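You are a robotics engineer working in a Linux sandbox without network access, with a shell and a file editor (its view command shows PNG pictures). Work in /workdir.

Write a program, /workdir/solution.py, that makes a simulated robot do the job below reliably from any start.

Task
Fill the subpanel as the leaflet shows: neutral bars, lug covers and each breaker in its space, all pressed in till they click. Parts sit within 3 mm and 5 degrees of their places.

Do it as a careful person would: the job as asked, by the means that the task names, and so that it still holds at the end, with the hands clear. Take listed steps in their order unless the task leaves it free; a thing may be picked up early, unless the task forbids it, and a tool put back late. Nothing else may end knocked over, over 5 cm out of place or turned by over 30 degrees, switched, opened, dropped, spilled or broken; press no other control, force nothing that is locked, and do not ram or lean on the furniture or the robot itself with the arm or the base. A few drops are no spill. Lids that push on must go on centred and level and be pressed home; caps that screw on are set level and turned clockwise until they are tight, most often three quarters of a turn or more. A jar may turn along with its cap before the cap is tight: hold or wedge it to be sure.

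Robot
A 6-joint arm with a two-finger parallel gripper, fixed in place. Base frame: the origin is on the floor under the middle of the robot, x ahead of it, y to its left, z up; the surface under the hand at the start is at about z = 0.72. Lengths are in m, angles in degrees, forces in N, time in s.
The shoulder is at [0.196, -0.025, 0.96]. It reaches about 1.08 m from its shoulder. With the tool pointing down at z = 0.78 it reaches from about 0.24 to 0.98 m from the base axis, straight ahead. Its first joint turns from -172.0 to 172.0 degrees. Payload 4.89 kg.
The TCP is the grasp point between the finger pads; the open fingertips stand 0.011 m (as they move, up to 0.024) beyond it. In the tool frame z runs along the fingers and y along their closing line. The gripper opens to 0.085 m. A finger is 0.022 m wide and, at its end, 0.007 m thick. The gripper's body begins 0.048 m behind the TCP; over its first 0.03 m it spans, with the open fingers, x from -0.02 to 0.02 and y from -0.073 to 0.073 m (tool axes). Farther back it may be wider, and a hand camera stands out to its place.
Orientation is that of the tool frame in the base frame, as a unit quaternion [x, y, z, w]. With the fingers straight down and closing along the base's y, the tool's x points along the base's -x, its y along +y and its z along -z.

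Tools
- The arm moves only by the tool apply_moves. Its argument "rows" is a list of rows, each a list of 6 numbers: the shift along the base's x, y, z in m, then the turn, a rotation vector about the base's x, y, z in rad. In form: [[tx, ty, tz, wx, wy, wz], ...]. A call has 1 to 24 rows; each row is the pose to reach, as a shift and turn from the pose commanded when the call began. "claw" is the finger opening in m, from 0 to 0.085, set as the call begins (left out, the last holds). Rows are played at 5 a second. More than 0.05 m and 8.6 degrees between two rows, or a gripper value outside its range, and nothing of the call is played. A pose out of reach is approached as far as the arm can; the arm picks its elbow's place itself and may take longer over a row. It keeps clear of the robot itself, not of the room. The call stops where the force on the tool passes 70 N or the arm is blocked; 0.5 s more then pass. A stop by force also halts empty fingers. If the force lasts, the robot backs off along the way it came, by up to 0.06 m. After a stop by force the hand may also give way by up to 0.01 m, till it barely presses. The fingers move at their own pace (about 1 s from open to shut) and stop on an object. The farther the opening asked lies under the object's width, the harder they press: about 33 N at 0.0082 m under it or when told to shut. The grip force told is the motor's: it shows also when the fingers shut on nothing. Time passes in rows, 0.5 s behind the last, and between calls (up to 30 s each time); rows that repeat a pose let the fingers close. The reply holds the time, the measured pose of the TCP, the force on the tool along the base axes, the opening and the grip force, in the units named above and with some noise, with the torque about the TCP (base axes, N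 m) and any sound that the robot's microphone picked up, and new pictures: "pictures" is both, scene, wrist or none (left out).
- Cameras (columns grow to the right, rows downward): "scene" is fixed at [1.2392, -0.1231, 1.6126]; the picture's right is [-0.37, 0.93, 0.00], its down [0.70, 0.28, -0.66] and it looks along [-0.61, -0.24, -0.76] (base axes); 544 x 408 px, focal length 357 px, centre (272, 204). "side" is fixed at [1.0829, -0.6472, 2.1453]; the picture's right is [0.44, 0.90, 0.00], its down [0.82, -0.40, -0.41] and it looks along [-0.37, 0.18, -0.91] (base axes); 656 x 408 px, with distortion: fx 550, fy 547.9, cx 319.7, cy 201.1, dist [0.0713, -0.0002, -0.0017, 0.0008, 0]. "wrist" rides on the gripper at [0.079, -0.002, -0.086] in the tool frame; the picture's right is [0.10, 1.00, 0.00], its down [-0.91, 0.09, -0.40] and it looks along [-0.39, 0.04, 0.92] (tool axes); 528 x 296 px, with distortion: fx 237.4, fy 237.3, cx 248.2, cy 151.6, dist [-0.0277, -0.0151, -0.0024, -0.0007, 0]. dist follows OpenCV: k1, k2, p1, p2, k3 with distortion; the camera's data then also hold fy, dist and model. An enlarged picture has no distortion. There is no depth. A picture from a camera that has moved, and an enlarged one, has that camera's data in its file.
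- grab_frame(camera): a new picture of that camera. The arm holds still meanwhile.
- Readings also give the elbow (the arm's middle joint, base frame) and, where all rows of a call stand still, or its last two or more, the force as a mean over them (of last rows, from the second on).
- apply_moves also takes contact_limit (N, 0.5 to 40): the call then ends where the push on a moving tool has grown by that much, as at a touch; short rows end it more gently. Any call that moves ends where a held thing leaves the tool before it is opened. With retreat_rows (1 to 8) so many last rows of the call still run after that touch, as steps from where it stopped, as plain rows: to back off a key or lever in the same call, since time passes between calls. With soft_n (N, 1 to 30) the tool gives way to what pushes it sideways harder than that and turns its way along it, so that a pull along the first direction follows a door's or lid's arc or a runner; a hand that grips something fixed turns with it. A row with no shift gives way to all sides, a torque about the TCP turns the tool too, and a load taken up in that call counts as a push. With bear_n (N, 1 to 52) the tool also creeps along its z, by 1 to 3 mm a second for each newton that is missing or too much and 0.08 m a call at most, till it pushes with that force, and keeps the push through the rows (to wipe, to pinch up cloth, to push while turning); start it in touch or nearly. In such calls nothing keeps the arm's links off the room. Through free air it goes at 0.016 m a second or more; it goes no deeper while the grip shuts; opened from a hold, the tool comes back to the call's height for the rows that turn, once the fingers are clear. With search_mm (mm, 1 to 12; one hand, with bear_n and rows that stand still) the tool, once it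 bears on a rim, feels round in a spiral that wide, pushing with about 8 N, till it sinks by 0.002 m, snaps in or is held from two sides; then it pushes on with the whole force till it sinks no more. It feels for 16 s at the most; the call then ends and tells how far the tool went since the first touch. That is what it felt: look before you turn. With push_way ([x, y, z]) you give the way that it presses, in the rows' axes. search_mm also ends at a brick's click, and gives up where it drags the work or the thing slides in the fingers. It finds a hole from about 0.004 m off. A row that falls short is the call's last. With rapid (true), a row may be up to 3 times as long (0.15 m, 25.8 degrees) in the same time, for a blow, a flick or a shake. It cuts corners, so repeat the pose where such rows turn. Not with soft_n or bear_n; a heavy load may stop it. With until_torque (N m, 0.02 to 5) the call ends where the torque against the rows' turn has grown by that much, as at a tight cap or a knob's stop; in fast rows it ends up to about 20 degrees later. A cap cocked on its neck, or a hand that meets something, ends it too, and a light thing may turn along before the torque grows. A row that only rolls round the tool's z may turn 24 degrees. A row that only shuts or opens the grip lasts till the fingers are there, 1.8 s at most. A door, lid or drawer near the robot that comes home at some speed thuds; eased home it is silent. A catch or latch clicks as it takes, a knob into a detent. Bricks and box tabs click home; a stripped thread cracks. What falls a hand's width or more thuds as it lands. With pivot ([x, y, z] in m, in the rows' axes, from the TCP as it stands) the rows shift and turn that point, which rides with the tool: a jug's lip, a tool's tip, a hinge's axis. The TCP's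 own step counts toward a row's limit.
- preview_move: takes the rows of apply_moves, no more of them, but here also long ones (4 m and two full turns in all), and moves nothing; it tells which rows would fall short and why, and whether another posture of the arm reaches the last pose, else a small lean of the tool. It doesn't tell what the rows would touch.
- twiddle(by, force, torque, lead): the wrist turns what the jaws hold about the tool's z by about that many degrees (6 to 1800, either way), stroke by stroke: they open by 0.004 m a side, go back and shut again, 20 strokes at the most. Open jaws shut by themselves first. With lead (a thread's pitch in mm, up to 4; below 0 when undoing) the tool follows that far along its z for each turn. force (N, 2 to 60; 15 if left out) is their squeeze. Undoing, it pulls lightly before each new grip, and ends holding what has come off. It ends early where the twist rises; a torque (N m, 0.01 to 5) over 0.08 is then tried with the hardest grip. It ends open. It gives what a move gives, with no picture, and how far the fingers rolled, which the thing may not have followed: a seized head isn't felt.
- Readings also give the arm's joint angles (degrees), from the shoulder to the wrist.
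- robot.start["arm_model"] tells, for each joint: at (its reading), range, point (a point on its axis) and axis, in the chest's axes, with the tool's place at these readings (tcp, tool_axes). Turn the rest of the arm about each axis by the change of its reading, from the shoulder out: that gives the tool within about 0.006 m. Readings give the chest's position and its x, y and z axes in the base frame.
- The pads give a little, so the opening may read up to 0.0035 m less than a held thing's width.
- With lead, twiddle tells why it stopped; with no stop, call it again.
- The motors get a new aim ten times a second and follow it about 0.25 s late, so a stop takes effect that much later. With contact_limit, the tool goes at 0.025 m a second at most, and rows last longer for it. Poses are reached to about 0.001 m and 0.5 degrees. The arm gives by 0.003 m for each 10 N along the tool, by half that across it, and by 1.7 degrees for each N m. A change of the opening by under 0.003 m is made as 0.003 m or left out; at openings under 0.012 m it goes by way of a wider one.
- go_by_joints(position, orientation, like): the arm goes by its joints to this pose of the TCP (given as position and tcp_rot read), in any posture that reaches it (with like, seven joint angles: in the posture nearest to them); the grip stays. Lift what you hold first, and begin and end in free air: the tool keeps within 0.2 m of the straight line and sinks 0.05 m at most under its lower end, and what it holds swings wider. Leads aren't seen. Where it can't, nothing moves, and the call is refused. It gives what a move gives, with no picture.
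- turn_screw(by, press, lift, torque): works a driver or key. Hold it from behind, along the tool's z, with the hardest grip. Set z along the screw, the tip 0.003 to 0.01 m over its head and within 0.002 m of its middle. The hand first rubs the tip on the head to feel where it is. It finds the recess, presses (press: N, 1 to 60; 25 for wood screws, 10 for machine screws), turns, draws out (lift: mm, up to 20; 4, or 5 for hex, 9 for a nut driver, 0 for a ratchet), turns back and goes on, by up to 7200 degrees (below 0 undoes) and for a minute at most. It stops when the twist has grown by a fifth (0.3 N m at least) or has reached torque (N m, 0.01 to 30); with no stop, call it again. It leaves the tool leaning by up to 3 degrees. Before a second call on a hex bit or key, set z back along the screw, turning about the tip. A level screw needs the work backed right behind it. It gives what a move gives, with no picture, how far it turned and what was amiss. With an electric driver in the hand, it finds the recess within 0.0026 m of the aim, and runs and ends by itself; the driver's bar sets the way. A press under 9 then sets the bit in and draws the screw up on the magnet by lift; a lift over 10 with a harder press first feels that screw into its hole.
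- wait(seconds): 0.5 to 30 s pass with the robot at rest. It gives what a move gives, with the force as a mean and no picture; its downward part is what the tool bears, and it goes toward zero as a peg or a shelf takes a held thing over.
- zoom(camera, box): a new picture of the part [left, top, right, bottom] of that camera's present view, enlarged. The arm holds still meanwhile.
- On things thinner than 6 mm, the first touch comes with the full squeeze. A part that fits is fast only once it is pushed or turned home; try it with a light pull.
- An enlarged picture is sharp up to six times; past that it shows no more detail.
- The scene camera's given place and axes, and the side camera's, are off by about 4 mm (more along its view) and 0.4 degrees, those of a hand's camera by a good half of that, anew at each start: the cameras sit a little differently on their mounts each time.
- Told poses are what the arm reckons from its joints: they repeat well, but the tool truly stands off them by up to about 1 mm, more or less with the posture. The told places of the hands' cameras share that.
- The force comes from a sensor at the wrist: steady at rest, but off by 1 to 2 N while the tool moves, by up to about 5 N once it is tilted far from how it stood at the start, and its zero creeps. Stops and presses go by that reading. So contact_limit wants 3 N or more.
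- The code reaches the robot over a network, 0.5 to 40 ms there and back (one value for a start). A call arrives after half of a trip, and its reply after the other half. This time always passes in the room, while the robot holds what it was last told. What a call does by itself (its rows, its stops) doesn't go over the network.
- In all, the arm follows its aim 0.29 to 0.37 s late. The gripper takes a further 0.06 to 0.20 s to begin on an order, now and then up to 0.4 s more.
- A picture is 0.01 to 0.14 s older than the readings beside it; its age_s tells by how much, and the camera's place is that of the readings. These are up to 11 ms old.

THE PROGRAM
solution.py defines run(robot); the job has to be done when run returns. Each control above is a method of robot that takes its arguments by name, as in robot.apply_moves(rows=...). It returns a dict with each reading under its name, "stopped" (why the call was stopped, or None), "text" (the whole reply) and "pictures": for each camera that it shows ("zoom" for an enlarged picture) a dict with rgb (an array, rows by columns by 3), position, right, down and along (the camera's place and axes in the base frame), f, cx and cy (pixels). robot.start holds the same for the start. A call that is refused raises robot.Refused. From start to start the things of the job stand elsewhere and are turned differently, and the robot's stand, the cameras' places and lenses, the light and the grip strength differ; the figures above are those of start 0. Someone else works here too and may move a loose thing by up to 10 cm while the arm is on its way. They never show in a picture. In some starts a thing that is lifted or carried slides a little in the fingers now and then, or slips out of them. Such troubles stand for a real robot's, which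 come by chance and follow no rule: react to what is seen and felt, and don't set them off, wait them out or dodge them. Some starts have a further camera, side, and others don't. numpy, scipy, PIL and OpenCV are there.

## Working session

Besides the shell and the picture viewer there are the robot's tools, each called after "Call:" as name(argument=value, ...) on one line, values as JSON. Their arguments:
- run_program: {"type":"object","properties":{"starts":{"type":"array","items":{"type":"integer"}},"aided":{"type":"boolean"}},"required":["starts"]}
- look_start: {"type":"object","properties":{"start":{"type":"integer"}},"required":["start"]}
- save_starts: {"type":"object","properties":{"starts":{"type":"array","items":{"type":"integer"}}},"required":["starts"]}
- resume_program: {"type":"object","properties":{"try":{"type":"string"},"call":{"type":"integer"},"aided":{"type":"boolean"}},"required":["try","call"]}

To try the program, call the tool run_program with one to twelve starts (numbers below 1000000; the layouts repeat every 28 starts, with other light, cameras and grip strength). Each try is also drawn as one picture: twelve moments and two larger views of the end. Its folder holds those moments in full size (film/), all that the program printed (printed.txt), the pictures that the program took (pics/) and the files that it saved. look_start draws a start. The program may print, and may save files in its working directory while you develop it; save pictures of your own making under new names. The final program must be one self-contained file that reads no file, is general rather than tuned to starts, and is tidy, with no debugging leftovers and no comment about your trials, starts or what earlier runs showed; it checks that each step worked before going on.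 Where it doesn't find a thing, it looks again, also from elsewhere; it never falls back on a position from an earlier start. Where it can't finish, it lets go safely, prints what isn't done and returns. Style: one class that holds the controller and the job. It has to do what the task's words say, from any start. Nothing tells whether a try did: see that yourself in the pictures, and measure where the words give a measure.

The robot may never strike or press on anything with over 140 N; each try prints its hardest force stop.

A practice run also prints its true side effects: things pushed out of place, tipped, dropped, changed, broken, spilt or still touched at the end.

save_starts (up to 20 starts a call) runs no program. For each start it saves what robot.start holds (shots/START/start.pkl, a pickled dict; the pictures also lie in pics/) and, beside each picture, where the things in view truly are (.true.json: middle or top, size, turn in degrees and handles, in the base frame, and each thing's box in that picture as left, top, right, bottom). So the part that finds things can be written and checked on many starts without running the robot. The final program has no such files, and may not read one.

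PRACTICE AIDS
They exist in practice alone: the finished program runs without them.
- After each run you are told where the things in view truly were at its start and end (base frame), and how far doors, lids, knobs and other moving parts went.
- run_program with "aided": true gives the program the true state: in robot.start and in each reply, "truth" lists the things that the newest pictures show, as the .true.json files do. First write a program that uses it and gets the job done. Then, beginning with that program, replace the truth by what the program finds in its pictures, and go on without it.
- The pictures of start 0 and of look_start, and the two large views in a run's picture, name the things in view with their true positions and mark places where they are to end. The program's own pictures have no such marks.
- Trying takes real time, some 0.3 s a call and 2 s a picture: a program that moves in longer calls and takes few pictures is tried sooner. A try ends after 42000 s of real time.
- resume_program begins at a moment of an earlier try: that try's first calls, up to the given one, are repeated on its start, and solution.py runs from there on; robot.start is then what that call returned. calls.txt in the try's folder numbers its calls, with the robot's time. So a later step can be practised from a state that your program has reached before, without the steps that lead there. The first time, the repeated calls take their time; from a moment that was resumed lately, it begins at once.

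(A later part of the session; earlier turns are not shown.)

View /workdir/view/a.png

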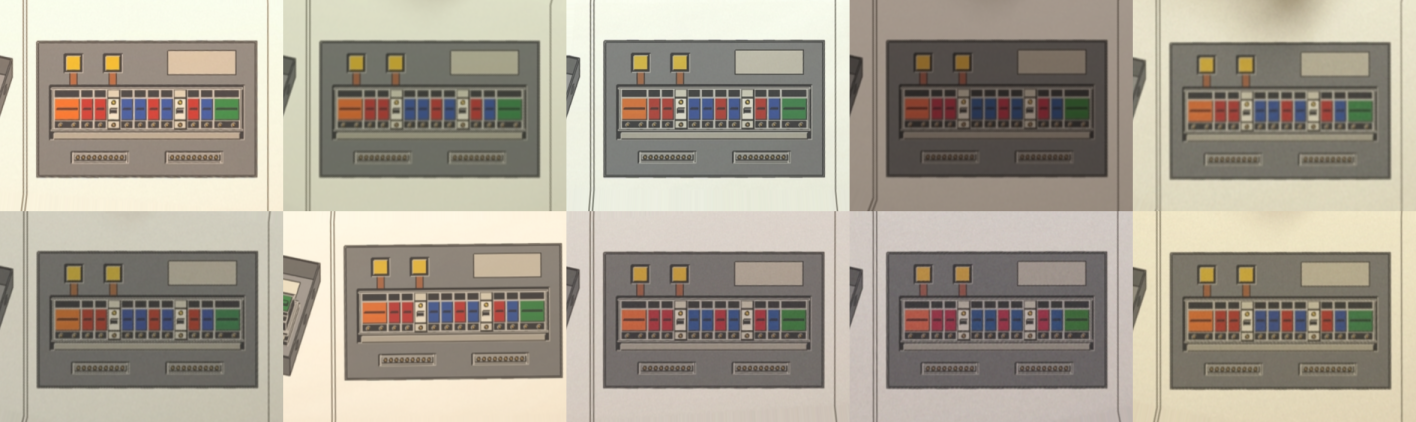

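```bash
cd /workdir && ls dev tools runs && wc -l dev/*.py && cat dev/1_geom.py dev/2_shapes.py
```

```text
dev:
1_geom.py
2_shapes.py
3_vision.py
4_parts.py
5_arm.py
7_job.py
base0.py
build.py
lib.py
rec.py
x_probe.py
x_survey.py

runs:
003_start0
004_start0
005_start0
006_start0
007_start16
007_start8
008_start16
009_start16
009_start3
011_start12
011_start15
011_start21
011_start23
011_start24
011_start27
011_start4
011_start5
011_start8
011_start9

tools:
coarse.pkl
cs.py
dv.py
geo.py
gt.pkl
gt.py
lines.py
lv.py
m_panel.py
m_parts.py
meas.py
mont.py
panel0.pkl
t_det.py
truth.py
   106 dev/1_geom.py
   137 dev/2_shapes.py
   278 dev/3_vision.py
   298 dev/4_parts.py
   138 dev/5_arm.py
   258 dev/7_job.py
    50 dev/base0.py
     7 dev/build.py
  1215 dev/lib.py
    25 dev/rec.py
    18 dev/x_probe.py
    25 dev/x_survey.py
  2555 total
"""Fills the subpanel as its leaflet shows.

The panel and the parts are found by fitting box models to the edges and colours of several
pictures. A part that does not stand upright is turned up by setting it down and gripping it anew.
Each part is measured in the hand, lowered into its seat and pressed until it clicks.

Poses are 4 x 4 matrices in the base frame, in metres. The tables of measures are in millimetres.
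"""
import itertools
import re
from types import SimpleNamespace as Record

import cv2
import numpy as np
from scipy.spatial.transform import Rotation

MM = 0.001
X, Y, Z = np.eye(3)


# ---------------------------------------------------------------- geometry

def frame(rotation=np.eye(3), place=np.zeros(3)):
    """One pose, or a stack of poses, from rotations and places."""
    rotation, place = np.asarray(rotation, float), np.asarray(place, float)
    pose = np.zeros(np.broadcast_shapes(rotation.shape[:-2], place.shape[:-1]) + (4, 4))
    pose[..., :3, :3], pose[..., :3, 3], pose[..., 3, 3] = rotation, place, 1
    return pose


def shift(place):
    return frame(place=place)


def spin(vector):
    """Rotation matrices from rotation vectors."""
    return Rotation.from_rotvec(vector).as_matrix()


def turn(axis, degrees):
    return spin(np.multiply.outer(np.radians(degrees), axis))


def spin_of(rotation):
    return Rotation.from_matrix(rotation).as_rotvec()


def angle_between(a, b):
    """The angle in degrees between the orientations of two poses."""
    trace = np.sum(a[..., :3, :3] * b[..., :3, :3], axis=(-1, -2))
    return np.degrees(np.arccos(np.clip((trace - 1) / 2, -1, 1)))


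def length(vectors):
    return np.linalg.norm(vectors, axis=-1)


def unit(vectors):
    return vectors / np.maximum(length(vectors), 1e-12)[..., None]


def inverse(pose):
    return np.linalg.inv(pose)


def apply(pose, points):
    """Points carried by a pose; a stack of poses gives a stack of point sets."""
    points = np.asarray(points, float)
    if points.ndim == 1:
        return pose[..., :3, :3] @ points + pose[..., :3, 3]
    return points @ np.swapaxes(pose[..., :3, :3], -1, -2) + pose[..., None, :3, 3]


def swing(a, b):
    """The least rotation that takes the direction a to the direction b."""
    axis = np.cross(a, b)
    return spin(unit(axis) * np.arctan2(length(axis), a @ b))


def nudged(pose, step, pivot):
    """The pose after a shift step[:3] and a turn step[3:] about the pivot."""
    rotation = spin(step[..., 3:6])
    return frame(rotation, pivot + step[..., :3] - rotation @ pivot) @ pose


def corners(box):
    """The eight corners of a box given as rows of (low, high)."""
    return np.array(list(itertools.product(*box)))


def inside(points, boxes):
    points = points[:, None]
    return ((points > boxes[:, :, 0]) & (points < boxes[:, :, 1])).all(2).any(1)


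def hidden(points, eye, boxes, skin=0.4 * MM):
    """Which of the points have one of the boxes between them and the eye."""
    boxes = boxes[(np.diff(boxes)[..., 0] > 2 * skin).all(1)]
    ray = eye - points
    ray = 1 / np.where(abs(ray) < 1e-9, 1e-9, ray)
    enter, leave = 0.0, 1.0
    for axis in range(3):
        a = (boxes[:, axis, 0] + skin - points[:, axis, None]) * ray[:, axis, None]
        b = (boxes[:, axis, 1] - skin - points[:, axis, None]) * ray[:, axis, None]
        enter, leave = np.maximum(enter, np.minimum(a, b)), np.minimum(leave, np.maximum(a, b))
    return (enter < leave).any(1)


# ---------------------------------------------------------------- shapes
# The panel's frame lies on the board under its middle: x along the row of spaces, y to the leaflet.

PITCH, SPACES = 25.4, 14
PAN_TOP, BOARD_THICKNESS = 22.0, 15.0
BOARD_HEIGHT = 0.735  # roughly, in metres: a first guess for the cameras
LUGS = ((-140, 88, 39), (-65, 88, 39))
HOLDERS = ((-90, -92, 44), (90, -92, 44))
POLES = {"red": 1, "blue": 1, "white": 1, "orange": 2, "green": 2}


def block(x, y, half_x, half_y, low, high, colour=None):
    return ((x - half_x, x + half_x), (y - half_y, y + half_y), (low, high)), colour


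def panel_design():
    blocks = [block(0, 0, 210.4, 128.2, 0, 4, "steel"), block(0, 0, 183.3, 44, 4, PAN_TOP, "black"),
              block(0, -51, 183.3, 7, 4, PAN_TOP, "black"),
              block(105, 89.1, 65.2, 23.2, 4, 4.2, "white"),
              block(0, -51.15, 178.1, 6.25, PAN_TOP, PAN_TOP + 0.15, "white")]
    for side in (-1, 1):
        blocks += [block(side * 209.1, 0, 1.3, 128.2, 4, 68.6, "steel"),
                   block(0, side * 126.9, 210.4, 1.3, 4, 68.6, "steel"),
                   block(side * 180.65, 0, 2.65, 44, PAN_TOP, 32.2, "black"),
                   block(0, side * 41.35, 183.3, 2.65, PAN_TOP, 32.2, "black")]
        for x, y, z in HOLDERS:
            blocks += [block(x + side * 52.3, y, 2.2, 10.7, z, 49.6, "black"),
                       block(x, y + side * 8.45, 54.5, 2.25, z, 49.6, "black")]
    blocks += [block(x, y, 54.5, 10.7, 4, z, "black") for x, y, z in HOLDERS]
    blocks += [block(x, y, 17.6, 17.6, 4, 38.8, "black") for x, y, _ in LUGS]
    blocks += [block(x, y, 10.1, 10.1, 38.8, 55.3, "steel") for x, y, _ in LUGS]
    blocks += [block((k - 6.5) * PITCH, 23.1, 1.4, 9.8, PAN_TOP, 34, "brass") for k in range(SPACES)]
    return blocks, [((x, y, 57.8), Z, 4.25, "black") for x, y, _ in LUGS]


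def board_design():
    """The board under the panel, with its corner brackets and the cleats beside the parts' slots."""
    blocks = [block(0, 0, 450, 170, -BOARD_THICKNESS, 0)]
    slots = [(283, 0, 28.5), (355.5, 0, 15.5), (414.5, 0, 15.5)] + [(x, -112, 15.5) for x in (271, 330, 389.5)]
    for side, edge in itertools.product((-1, 1), repeat=2):
        blocks += [block(side * 217, edge * 111, 6, 30, 0, 13), block(side * 193, edge * 135, 30, 6, 0, 13)]
        blocks += [block(side * x + edge * half, y, 2, 20, 0, 5.5) for x, y, half in slots]
        blocks += [block(side * x, 105 + edge * 9, 5, 2, 0, 5.5) for x in (265, 345)]
    return np.array([box for box, _ in blocks], float)


def breaker_design(colour):
    poles, case = POLES[colour], "white" if colour == "white" else "black"
    half = poles * PITCH / 2 - 0.3
    blocks = [block(0, 0, half, 38, 0, 41.6, case), block(0, 0, half, 22, 41.6, 57.3, case),
              block(0, -4, half - 5.9, 3.6, 57.3, 67, "black" if colour == "white" else colour),
              block(0, 0, half, 22, 57.3, 57.5, colour)]
    dots = [(((k - (poles - 1) / 2) * PITCH, -30, 43.4), Z, 3.6, "brass") for k in range(poles)]
    if colour == "white":
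        dots.append(((0, 12.5, 58.2), Z, 3.3, "yellow"))
    return blocks, dots


def bar_design():
    along = 10.5 * np.arange(-4, 5)
    holes = [((x, side * 6.05, 11), side * Y, 2.1, "black") for x in along for side in (-1, 1)]
    return [block(0, 0, 50, 6, 0, 18, "steel")], holes + [((x, 0, 19.6), Z, 2.7, "brass") for x in along]


def cover_design():
    walls = [block(side * 12, 0, 1.5, 13.5, 0, 19, "yellow") for side in (-1, 1)]
    walls += [block(0, side * 12, 13.5, 1.5, 0, 19, "yellow") for side in (-1, 1)]
    return walls + [block(0, 0, 13.5, 13.5, 19, 23, "yellow")], []


def spaced(low, high, step):
    count = max(1, round((high - low) / step))
    return low + (np.arange(count) + 0.5) * (high - low) / count


def creases(boxes, step):
    """Points and directions along the edges of a body made of boxes; a thin box is a print on it."""
    points, ways = [], []
    solids = boxes[(np.diff(boxes)[..., 0] > 1).all(1)]
    for box, axis in itertools.product(boxes, range(3)):
        thin = box[2, 1] - box[2, 0] < 1
        if thin and axis == 2:
            continue
        spans = [box[0], box[1], box[2, 1:] if thin else box[2]]
        spans[axis] = spaced(*box[axis], step)
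        line = np.array(list(itertools.product(*spans)))
        a, b = np.delete(np.eye(3), axis, 0) * 0.5
        filled = sum(inside(line + i * a + j * b, solids).astype(int) for i in (-1, 1) for j in (-1, 1))
        line = line[filled == 2 if thin else filled % 2 == 1]
        points.append(line)
        ways.append(np.tile(np.eye(3)[axis], (len(line), 1)))
    return np.vstack(points), np.vstack(ways)


def faces(boxes, colours, step):
    """Points on the outer faces of a body made of boxes, with their normals and colours."""
    points, normals, paints = [], [], []
    for (box, colour), axis, side in itertools.product(zip(boxes, colours), range(3), (0, 1)):
        if box[2, 1] - box[2, 0] < 1 and (axis, side) != (2, 1):
            continue
        spans = [spaced(*span, step) for span in box]
        spans[axis] = box[axis, side:side + 1]
        normal = np.eye(3)[axis] * (2 * side - 1)
        grid = np.array(list(itertools.product(*spans)))
        grid = grid[~inside(grid + 0.1 * normal, boxes)]
        points += list(grid)
        normals += [normal] * len(grid)
        paints += [colour] * len(grid)
    return np.array(points), np.array(normals), np.array(paints)


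def make_shape(kind, scale):
    """The model of a thing: its boxes, points on its edges and coloured points on its faces."""
    designs = {"panel": panel_design, "bar": bar_design, "cover": cover_design}
    blocks, dots = designs[kind]() if kind in designs else breaker_design(kind)
    step = {"panel": 6.0, "bar": 2.5, "cover": 2.0}.get(kind, 3.0)
    boxes = np.array([box for box, _ in blocks], float)
    edges, ways = creases(boxes, step)
    if kind == "cover" or kind in POLES:
        top = boxes[-1:] if kind == "cover" else boxes[1:2]
        seam, along = creases(top, step)
        keep = (seam[:, 2] == top[0, 2, 0]) & ((along[:, 1] == 1) | (kind == "cover"))
        edges, ways = np.vstack([edges, seam[keep]]), np.vstack([ways, along[keep]])
    skin, normals, paints = faces(boxes, [colour for _, colour in blocks], 2 * step)
    for centre, normal, radius, colour in dots:
        spokes = turn(normal, np.arange(0, 360, 60)) @ X
        edges, ways = np.vstack([edges, centre + radius * spokes]), np.vstack([ways, np.cross(normal, spokes)])
        bare = length(skin - centre) > radius + 1.2
        skin, normals = np.vstack([skin[bare], centre]), np.vstack([normals[bare], normal])
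        paints = np.append(paints[bare], colour)
    size = scale * MM
    bounds = size * np.stack([boxes[:, :, 0].min(0), boxes[:, :, 1].max(0)], 1)
    return Record(kind=kind, size=size, boxes=boxes * size, bounds=bounds, centre=bounds.mean(1), step=step * size,
                  edges=edges * size, ways=ways, skin=skin * size, normals=normals, paints=paints,
                  main_paints=sorted({colour for _, colour in blocks}))
```

```bash
cd /workdir && cat dev/3_vision.py
```

```text
# ---------------------------------------------------------------- pictures

def make_view(picture, camera=None):
    """A picture without distortion, with its camera's pose and the maps that the fitting uses."""
    rgb = np.asarray(picture["rgb"], np.float32)
    axes = np.array([picture["right"], picture["down"], picture["along"]]).T
    return Record(rgb=rgb, log=np.log(cv2.GaussianBlur(rgb, (0, 0), 0.7) + 25),
                  pose=frame(spin(spin_of(axes)), picture["position"]), camera=camera, f=picture["f"],
                  centre=np.array([picture["cx"], picture["cy"]]) - 0.5,
                  extent=np.array(rgb.shape[1::-1]), blinds=[], maps={}, fresh=np.ones(rgb.shape[:2], np.float32))


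def project(view, points):
    local = (points - view.pose[:3, 3]) @ view.pose[:3, :3]
    return view.centre + view.f * local[..., :2] / np.maximum(local[..., 2:], 0.01)


def in_picture(view, pixels, border=3):
    return ((pixels > border) & (pixels < view.extent - 1 - border)).all(-1)


def pixels_per_metre(view, point):
    return view.f / max((point - view.pose[:3, 3]) @ view.pose[:3, 2], 0.05)


def sample(image, pixels):
    grid = np.asarray(pixels, np.float32).reshape(-1, pixels.shape[-2], 2)
    values = cv2.remap(image, grid, None, cv2.INTER_LINEAR, borderMode=cv2.BORDER_REPLICATE)
    return values.reshape(pixels.shape[:-1] + image.shape[2:])


def plane_grid(pose, xs, ys, height=0.0):
    """The points of a grid on a plane of the pose, by rows of y."""
    x, y = np.meshgrid(xs, ys)
    return apply(pose, np.stack([x, y, np.full_like(x, height)], -1))


def in_sight(view, points, others=(), border=3):
    """Which points lie in the picture, with neither the hand nor another body in front of them."""
    seen, eye = in_picture(view, project(view, points), border), view.pose[:3, 3]
    if not seen.any():
        return seen
    middle = points[seen].mean(0)
    reach, ray = length(points[seen] - middle).max(), eye - middle
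    for pose, boxes in itertools.chain(view.blinds, others):
        offsets = apply(pose, boxes.mean(2)) - middle
        along = np.clip(offsets @ ray / (ray @ ray), 0, 1)
        near = length(offsets - along[:, None] * ray) < reach + length(np.diff(boxes)[..., 0]) / 2
        if near.any():
            back = inverse(pose)
            seen[seen] = ~hidden(apply(back, points[seen]), apply(back, eye), boxes[near])
    return seen


def seen_edges(view, shape, pose, others=()):
    eye = apply(inverse(pose), view.pose[:3, 3])
    seen = in_sight(view, apply(pose, shape.edges), others)
    seen &= abs(np.sum(unit(eye - shape.edges) * shape.ways, 1)) < 0.96
    seen[seen] = ~hidden(shape.edges[seen], eye, shape.boxes, 0.15 * MM)
    return np.flatnonzero(seen)


def seen_skin(view, shape, pose, others=()):
    eye = apply(inverse(pose), view.pose[:3, 3])
    seen = np.sum(unit(eye - shape.skin) * shape.normals, 1) > 0.25
    seen[seen] = in_sight(view, apply(pose, shape.skin[seen]), others)
    seen[seen] = ~hidden(shape.skin[seen], eye, shape.boxes, 0.15 * MM)
    return np.flatnonzero(seen)


def edge_pixels(view, shape, pose, chosen):
    """The chosen edge points in the base frame and in the picture, and the edges' normals there."""
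    points = apply(pose, shape.edges[chosen])
    pixels = project(view, points)
    along = unit(project(view, points + MM * shape.ways[chosen] @ pose[:3, :3].T) - pixels)
    return points, pixels, along[:, ::-1] * [1, -1]


def nearest_edges(view, pixels, normals, reach):
    """How far along each normal the likeliest edge lies, in pixels, and how clear it is (0 to 1)."""
    steps = np.arange(-reach - 1.5, reach + 1.6, 0.5)
    line = pixels[:, None] + steps[:, None] * normals[:, None]
    aside = (normals[:, ::-1] * [1.5, -1.5])[:, None]
    profile = (sample(view.log, line - aside) + sample(view.log, line) + sample(view.log, line + aside)) / 3
    slope = length(profile[:, 2:] - profile[:, :-2])
    before, at, after, steps = slope[:, :-2], slope[:, 1:-1], slope[:, 2:], steps[2:-2]
    merit = ((at >= before) & (at > after)) * np.sqrt(np.minimum(at, 0.2)) * np.exp(-(steps / reach) ** 2)
    best = np.arange(len(pixels)), merit.argmax(1)
    bend = np.minimum(before[best] - 2 * at[best] + after[best], -1e-6)
    offsets = steps[best[1]] + np.clip(0.25 * (before[best] - after[best]) / bend, -0.5, 0.5)
    return offsets, (merit[best] > 0) * np.clip((at[best] - 0.02) / 0.08, 0, 1)


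def strike_edges(mask, view, thing, others):
    """Clears a mask of the picture along the edges of a thing."""
    chosen = seen_edges(view, thing.shape, thing.pose, others)
    points, stretch = thing.shape.edges[chosen], 0.6 * thing.shape.step * thing.shape.ways[chosen]
    strokes = project(view, apply(thing.pose, np.stack([points - stretch, points + stretch], 1)))
    width = 3 + 1.5 * MM * min(pixels_per_metre(view, thing.pose[:3, 3]), view.f / 0.15)
    cv2.polylines(mask, list(np.rint(strokes).astype(np.int32)), False, 0, int(width))


def edge_field(image):
    """The edges of a picture as vectors at twice their normals' angle; a clear edge has length 1."""
    sharp = image - cv2.GaussianBlur(image, (0, 0), 3)
    gx, gy = (cv2.Sobel(sharp, cv2.CV_32F, *order) / 8 for order in ((1, 0), (0, 1)))
    xx, yy, xy = (cv2.transform(product, np.ones((1, 3))) for product in (gx * gx, gy * gy, gx * gy))
    power = xx + yy
    return np.dstack([xx - yy, 2 * xy]) / (cv2.dilate(power, np.ones((5, 5))) + 0.03 ** 2)[..., None]


def doubled(normals):
    return np.stack([normals[..., 0] ** 2 - normals[..., 1] ** 2, 2 * normals[..., 0] * normals[..., 1]], -1)


def splat(spots, values, half, blur):
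    """A square stencil that holds the values at the spots, which are given in cells from its middle."""
    bins = [np.arange(-half, half + 2) - 0.5] * 2
    stencil = np.histogram2d(spots[:, 1], spots[:, 0], bins, weights=values)[0]
    return cv2.GaussianBlur(stencil.astype(np.float32), (0, 0), blur)


def find_panel(view, shape, near, reach):
    """The best match of the panel's shades and edges around a point of the board: merit and pose."""
    cell, half = 4 * MM, 70
    xs, ys = (np.arange(-reach - half * cell, reach + half * cell, cell) + at for at in near[:2])
    middle, eye = near + PAN_TOP * shape.size * Z, view.pose[:3, 3]
    height, level = near[2], middle[2]
    pixels = project(view, plane_grid(np.eye(4), xs, ys, level))
    flat = sample(cv2.GaussianBlur(view.log, (0, 0), 0.35 * cell * pixels_per_metre(view, middle)), pixels)
    grey, field = flat[..., 2].copy(), edge_field(flat) * in_picture(view, pixels)[..., None]
    usable = in_picture(view, pixels[half:-half, half:-half], 20)
    shades = np.select([shape.paints == "white", shape.paints == "steel"], [1.0, 0.6], 0.0)
    best = (-1.0, None)
    for yaws in (np.arange(0, 360, 3.0), np.arange(-3, 3.1, 0.5)):
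        if best[1] is not None:
            middle, yaws = best[1][:3, 3], yaws + np.degrees(spin_of(best[1][:3, :3])[2])
        ray = eye - middle

        def cast(points):
            return (points[:, :2] - np.outer(points[:, 2], ray[:2] / ray[2])) / cell

        for rotation in turn(Z, yaws):
            pose, far = frame(rotation, (height - level) * Z), ray @ rotation
            facing = np.maximum(shape.normals @ unit(far), 0) * ~hidden(shape.skin, far, shape.boxes)
            weight, shade = (splat(cast(apply(pose, shape.skin)), w, half, 1.2) for w in (facing, facing * shades))
            match = cv2.matchTemplate(grey, shade / np.maximum(weight, 1e-6), cv2.TM_CCOEFF_NORMED,
                                      mask=(weight > 0.04).astype(np.float32))
            seen = ~hidden(shape.edges, far, shape.boxes)
            ways = -doubled(unit(cast(shape.ways[seen] @ rotation.T))) / seen.sum()
            lines = np.dstack([splat(cast(apply(pose, shape.edges[seen])), w, half, 0.8) for w in ways.T])
            match = np.clip(np.nan_to_num(match), 0, 1) * cv2.matchTemplate(field, lines, cv2.TM_CCORR) * usable
            row, column = np.unravel_index(match.argmax(), match.shape)
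            if match[row, column] > best[0]:
                best = match[row, column], frame(rotation, [xs[column + half], ys[row + half], height])
    return best


# ---------------------------------------------------------------- fitting

def blurred_field(view, blur):
    """The edge field, smoothed by about so many pixels."""
    level = int(np.clip(round(np.log2(blur)), 0, 4))
    if ("field", level) not in view.maps:
        if "field" not in view.maps:
            view.maps["field"] = edge_field(view.log)
        sigma = 2.0 ** level
        view.maps["field", level] = cv2.GaussianBlur(view.maps["field"], (0, 0), sigma) * np.float32(1.4 * sigma)
    return view.maps["field", level]


def climb(merit, pose, pivot, spread, rounds, count=160):
    """Searches the poses around one for the highest merit, by drawing ever closer round the best."""
    random = np.random.default_rng(0)
    mean, cover = np.zeros(6), np.diag(np.square(spread) + 1e-12) if np.ndim(spread) == 1 else spread
    best = mean
    for _ in range(rounds):
        steps = mean + random.standard_normal((count, 6)) @ np.linalg.cholesky(cover).T
        steps[:2] = best, mean
        elite = steps[np.argsort(-merit(nudged(pose, steps, pivot)))[:count // 10]]
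        cover = 0.25 * cover + 0.75 * (elite - mean).T @ (elite - mean) / len(elite)
        best, mean = elite[0], elite.mean(0)
    return nudged(pose, best, pivot)


def edge_merit(shape, pose, views, blur, others=(), most=120):
    """A function that rates stacks of poses near this one by how well their edges show."""
    terms = []
    for view in views:
        chosen = seen_edges(view, shape, pose, others)
        if len(chosen) > 5:
            stride = 1 + len(chosen) // most
            points, _, normals = edge_pixels(view, shape, pose, chosen[::stride])
            field = blurred_field(view, blur * pixels_per_metre(view, points.mean(0)))
            terms.append((view, field, shape.edges[chosen[::stride]], doubled(normals), stride))
    total = max(1, sum(len(term[2]) * term[4] for term in terms))

    def merit(poses):
        rating = np.zeros(len(poses))
        for view, field, points, ways, weight in terms:
            match = np.sum(sample(field, project(view, apply(poses, points))) * ways, -1)
            rating += weight * np.minimum(match, 1).sum(-1)
        return rating / total
    return merit


def edge_equations(view, shape, pose, reach, others=()):
    """For each edge point in sight: where it is, which way and how far it should move, and a weight."""
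    chosen = seen_edges(view, shape, pose, others)
    if len(chosen) < 3:
        return np.zeros((0, 3)), np.zeros((0, 3)), np.zeros(0), np.zeros(0)
    points, pixels, normals = edge_pixels(view, shape, pose, chosen)
    density = view.f / ((points - view.pose[:3, 3]) @ view.pose[:3, 2])
    span = max(2, round(reach * np.median(density)))
    offsets, clarity = nearest_edges(view, pixels, normals, span)
    ways = np.column_stack([normals, -np.sum(normals * (pixels - view.centre), 1) / view.f]) @ view.pose[:3, :3].T
    weights = clarity / (1 + (offsets / (0.3 * span)) ** 2) / (1 + (1.5 / MM / density) ** 2)
    return points, ways, offsets / density, weights


def refine(shape, pose, views, reaches, others=(), freedom=np.eye(6)):
    """Draws a pose onto the edges in the pictures; freedom's columns are the motions allowed."""
    for reach in reaches:
        pivot = apply(pose, shape.centre)
        points, ways, gaps, weights = map(np.concatenate, zip(*(
            edge_equations(view, shape, pose, reach * MM, others) for view in views)))
        rows = np.hstack([ways, np.cross(points - pivot, ways)]) @ freedom
        damping = freedom.T @ np.diag([0.3] * 3 + [0.3 * 0.02 ** 2] * 3) @ freedom
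        step = np.linalg.solve(rows.T * weights @ rows + damping, rows.T @ (weights * gaps))
        pose = nudged(pose, freedom @ step, pivot)
    return pose


def edge_support(shape, pose, views, others=()):
    """The share of the edges in sight that the pictures show in their place, and their number.

    Where a picture's edges are known to belong to something else, they count neither way.
    """
    found = []
    for view in views:
        chosen = seen_edges(view, shape, pose, others)
        if len(chosen) >= 3:
            points, pixels, normals = edge_pixels(view, shape, pose, chosen)
            slack = np.hypot(0.8, 0.6 * MM * pixels_per_metre(view, points.mean(0)))
            offsets, clarity = nearest_edges(view, pixels, normals, max(2, round(1.5 * slack)))
            field = sample(blurred_field(view, 1), pixels + offsets[:, None] * normals)
            aligned = np.sum(unit(field) * doubled(normals), 1) > 0.7
            shown = aligned * np.minimum(2 * clarity, 1) * np.exp(-(offsets / slack) ** 4)
            found.append(shown[sample(view.fresh, pixels) > 0.5])
    found = np.concatenate(found) if found else np.zeros(0)
    return found.sum() / max(len(found), 1), len(found)


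def adjust(pose, scale, views, reaches, mount, height=None):
    """Fits the panel's pose and scale, and the camera's error on its mount, to pictures of the panel.

    height is the panel's height where that is known by touch.
    """
    doubt = np.array([0.02, 0.02, 0.02 if height is None else 1e-6, 0.1, 0.05] + [0.0015] * 3 + [0.0025] * 3)
    for reach in reaches:
        shape, normal, right = make_shape("panel", scale), np.diag((2 * MM / doubt) ** 2), np.zeros(11)
        right[2] = 0 if height is None else normal[2, 2] * (height - pose[2, 3])
        right[5:] = -normal[5:, 5:] @ np.r_[mount[:3, 3], spin_of(mount[:3, :3])]
        for view in views:
            points, ways, gaps, weights = edge_equations(view, shape, pose, reach * MM)
            arms, axes = points - pose[:3, 3], view.pose[:3, :3]
            rows = np.column_stack([ways, np.cross(arms, ways)[:, 2], np.sum(arms * ways, 1),
                                    -ways @ axes, -np.cross(points - view.pose[:3, 3], ways) @ axes])
            normal, right = normal + rows.T * weights @ rows, right + rows.T @ (weights * gaps)
        step = np.linalg.solve(normal, right)
        pose, scale = nudged(pose, np.r_[step[:3], 0, 0, step[3]], pose[:3, 3]), scale * (1 + step[4])
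        change = frame(spin(step[8:]), step[5:8])
        mount = mount @ change
        for view in views:
            view.pose = view.pose @ change
    return pose, scale, mount
```

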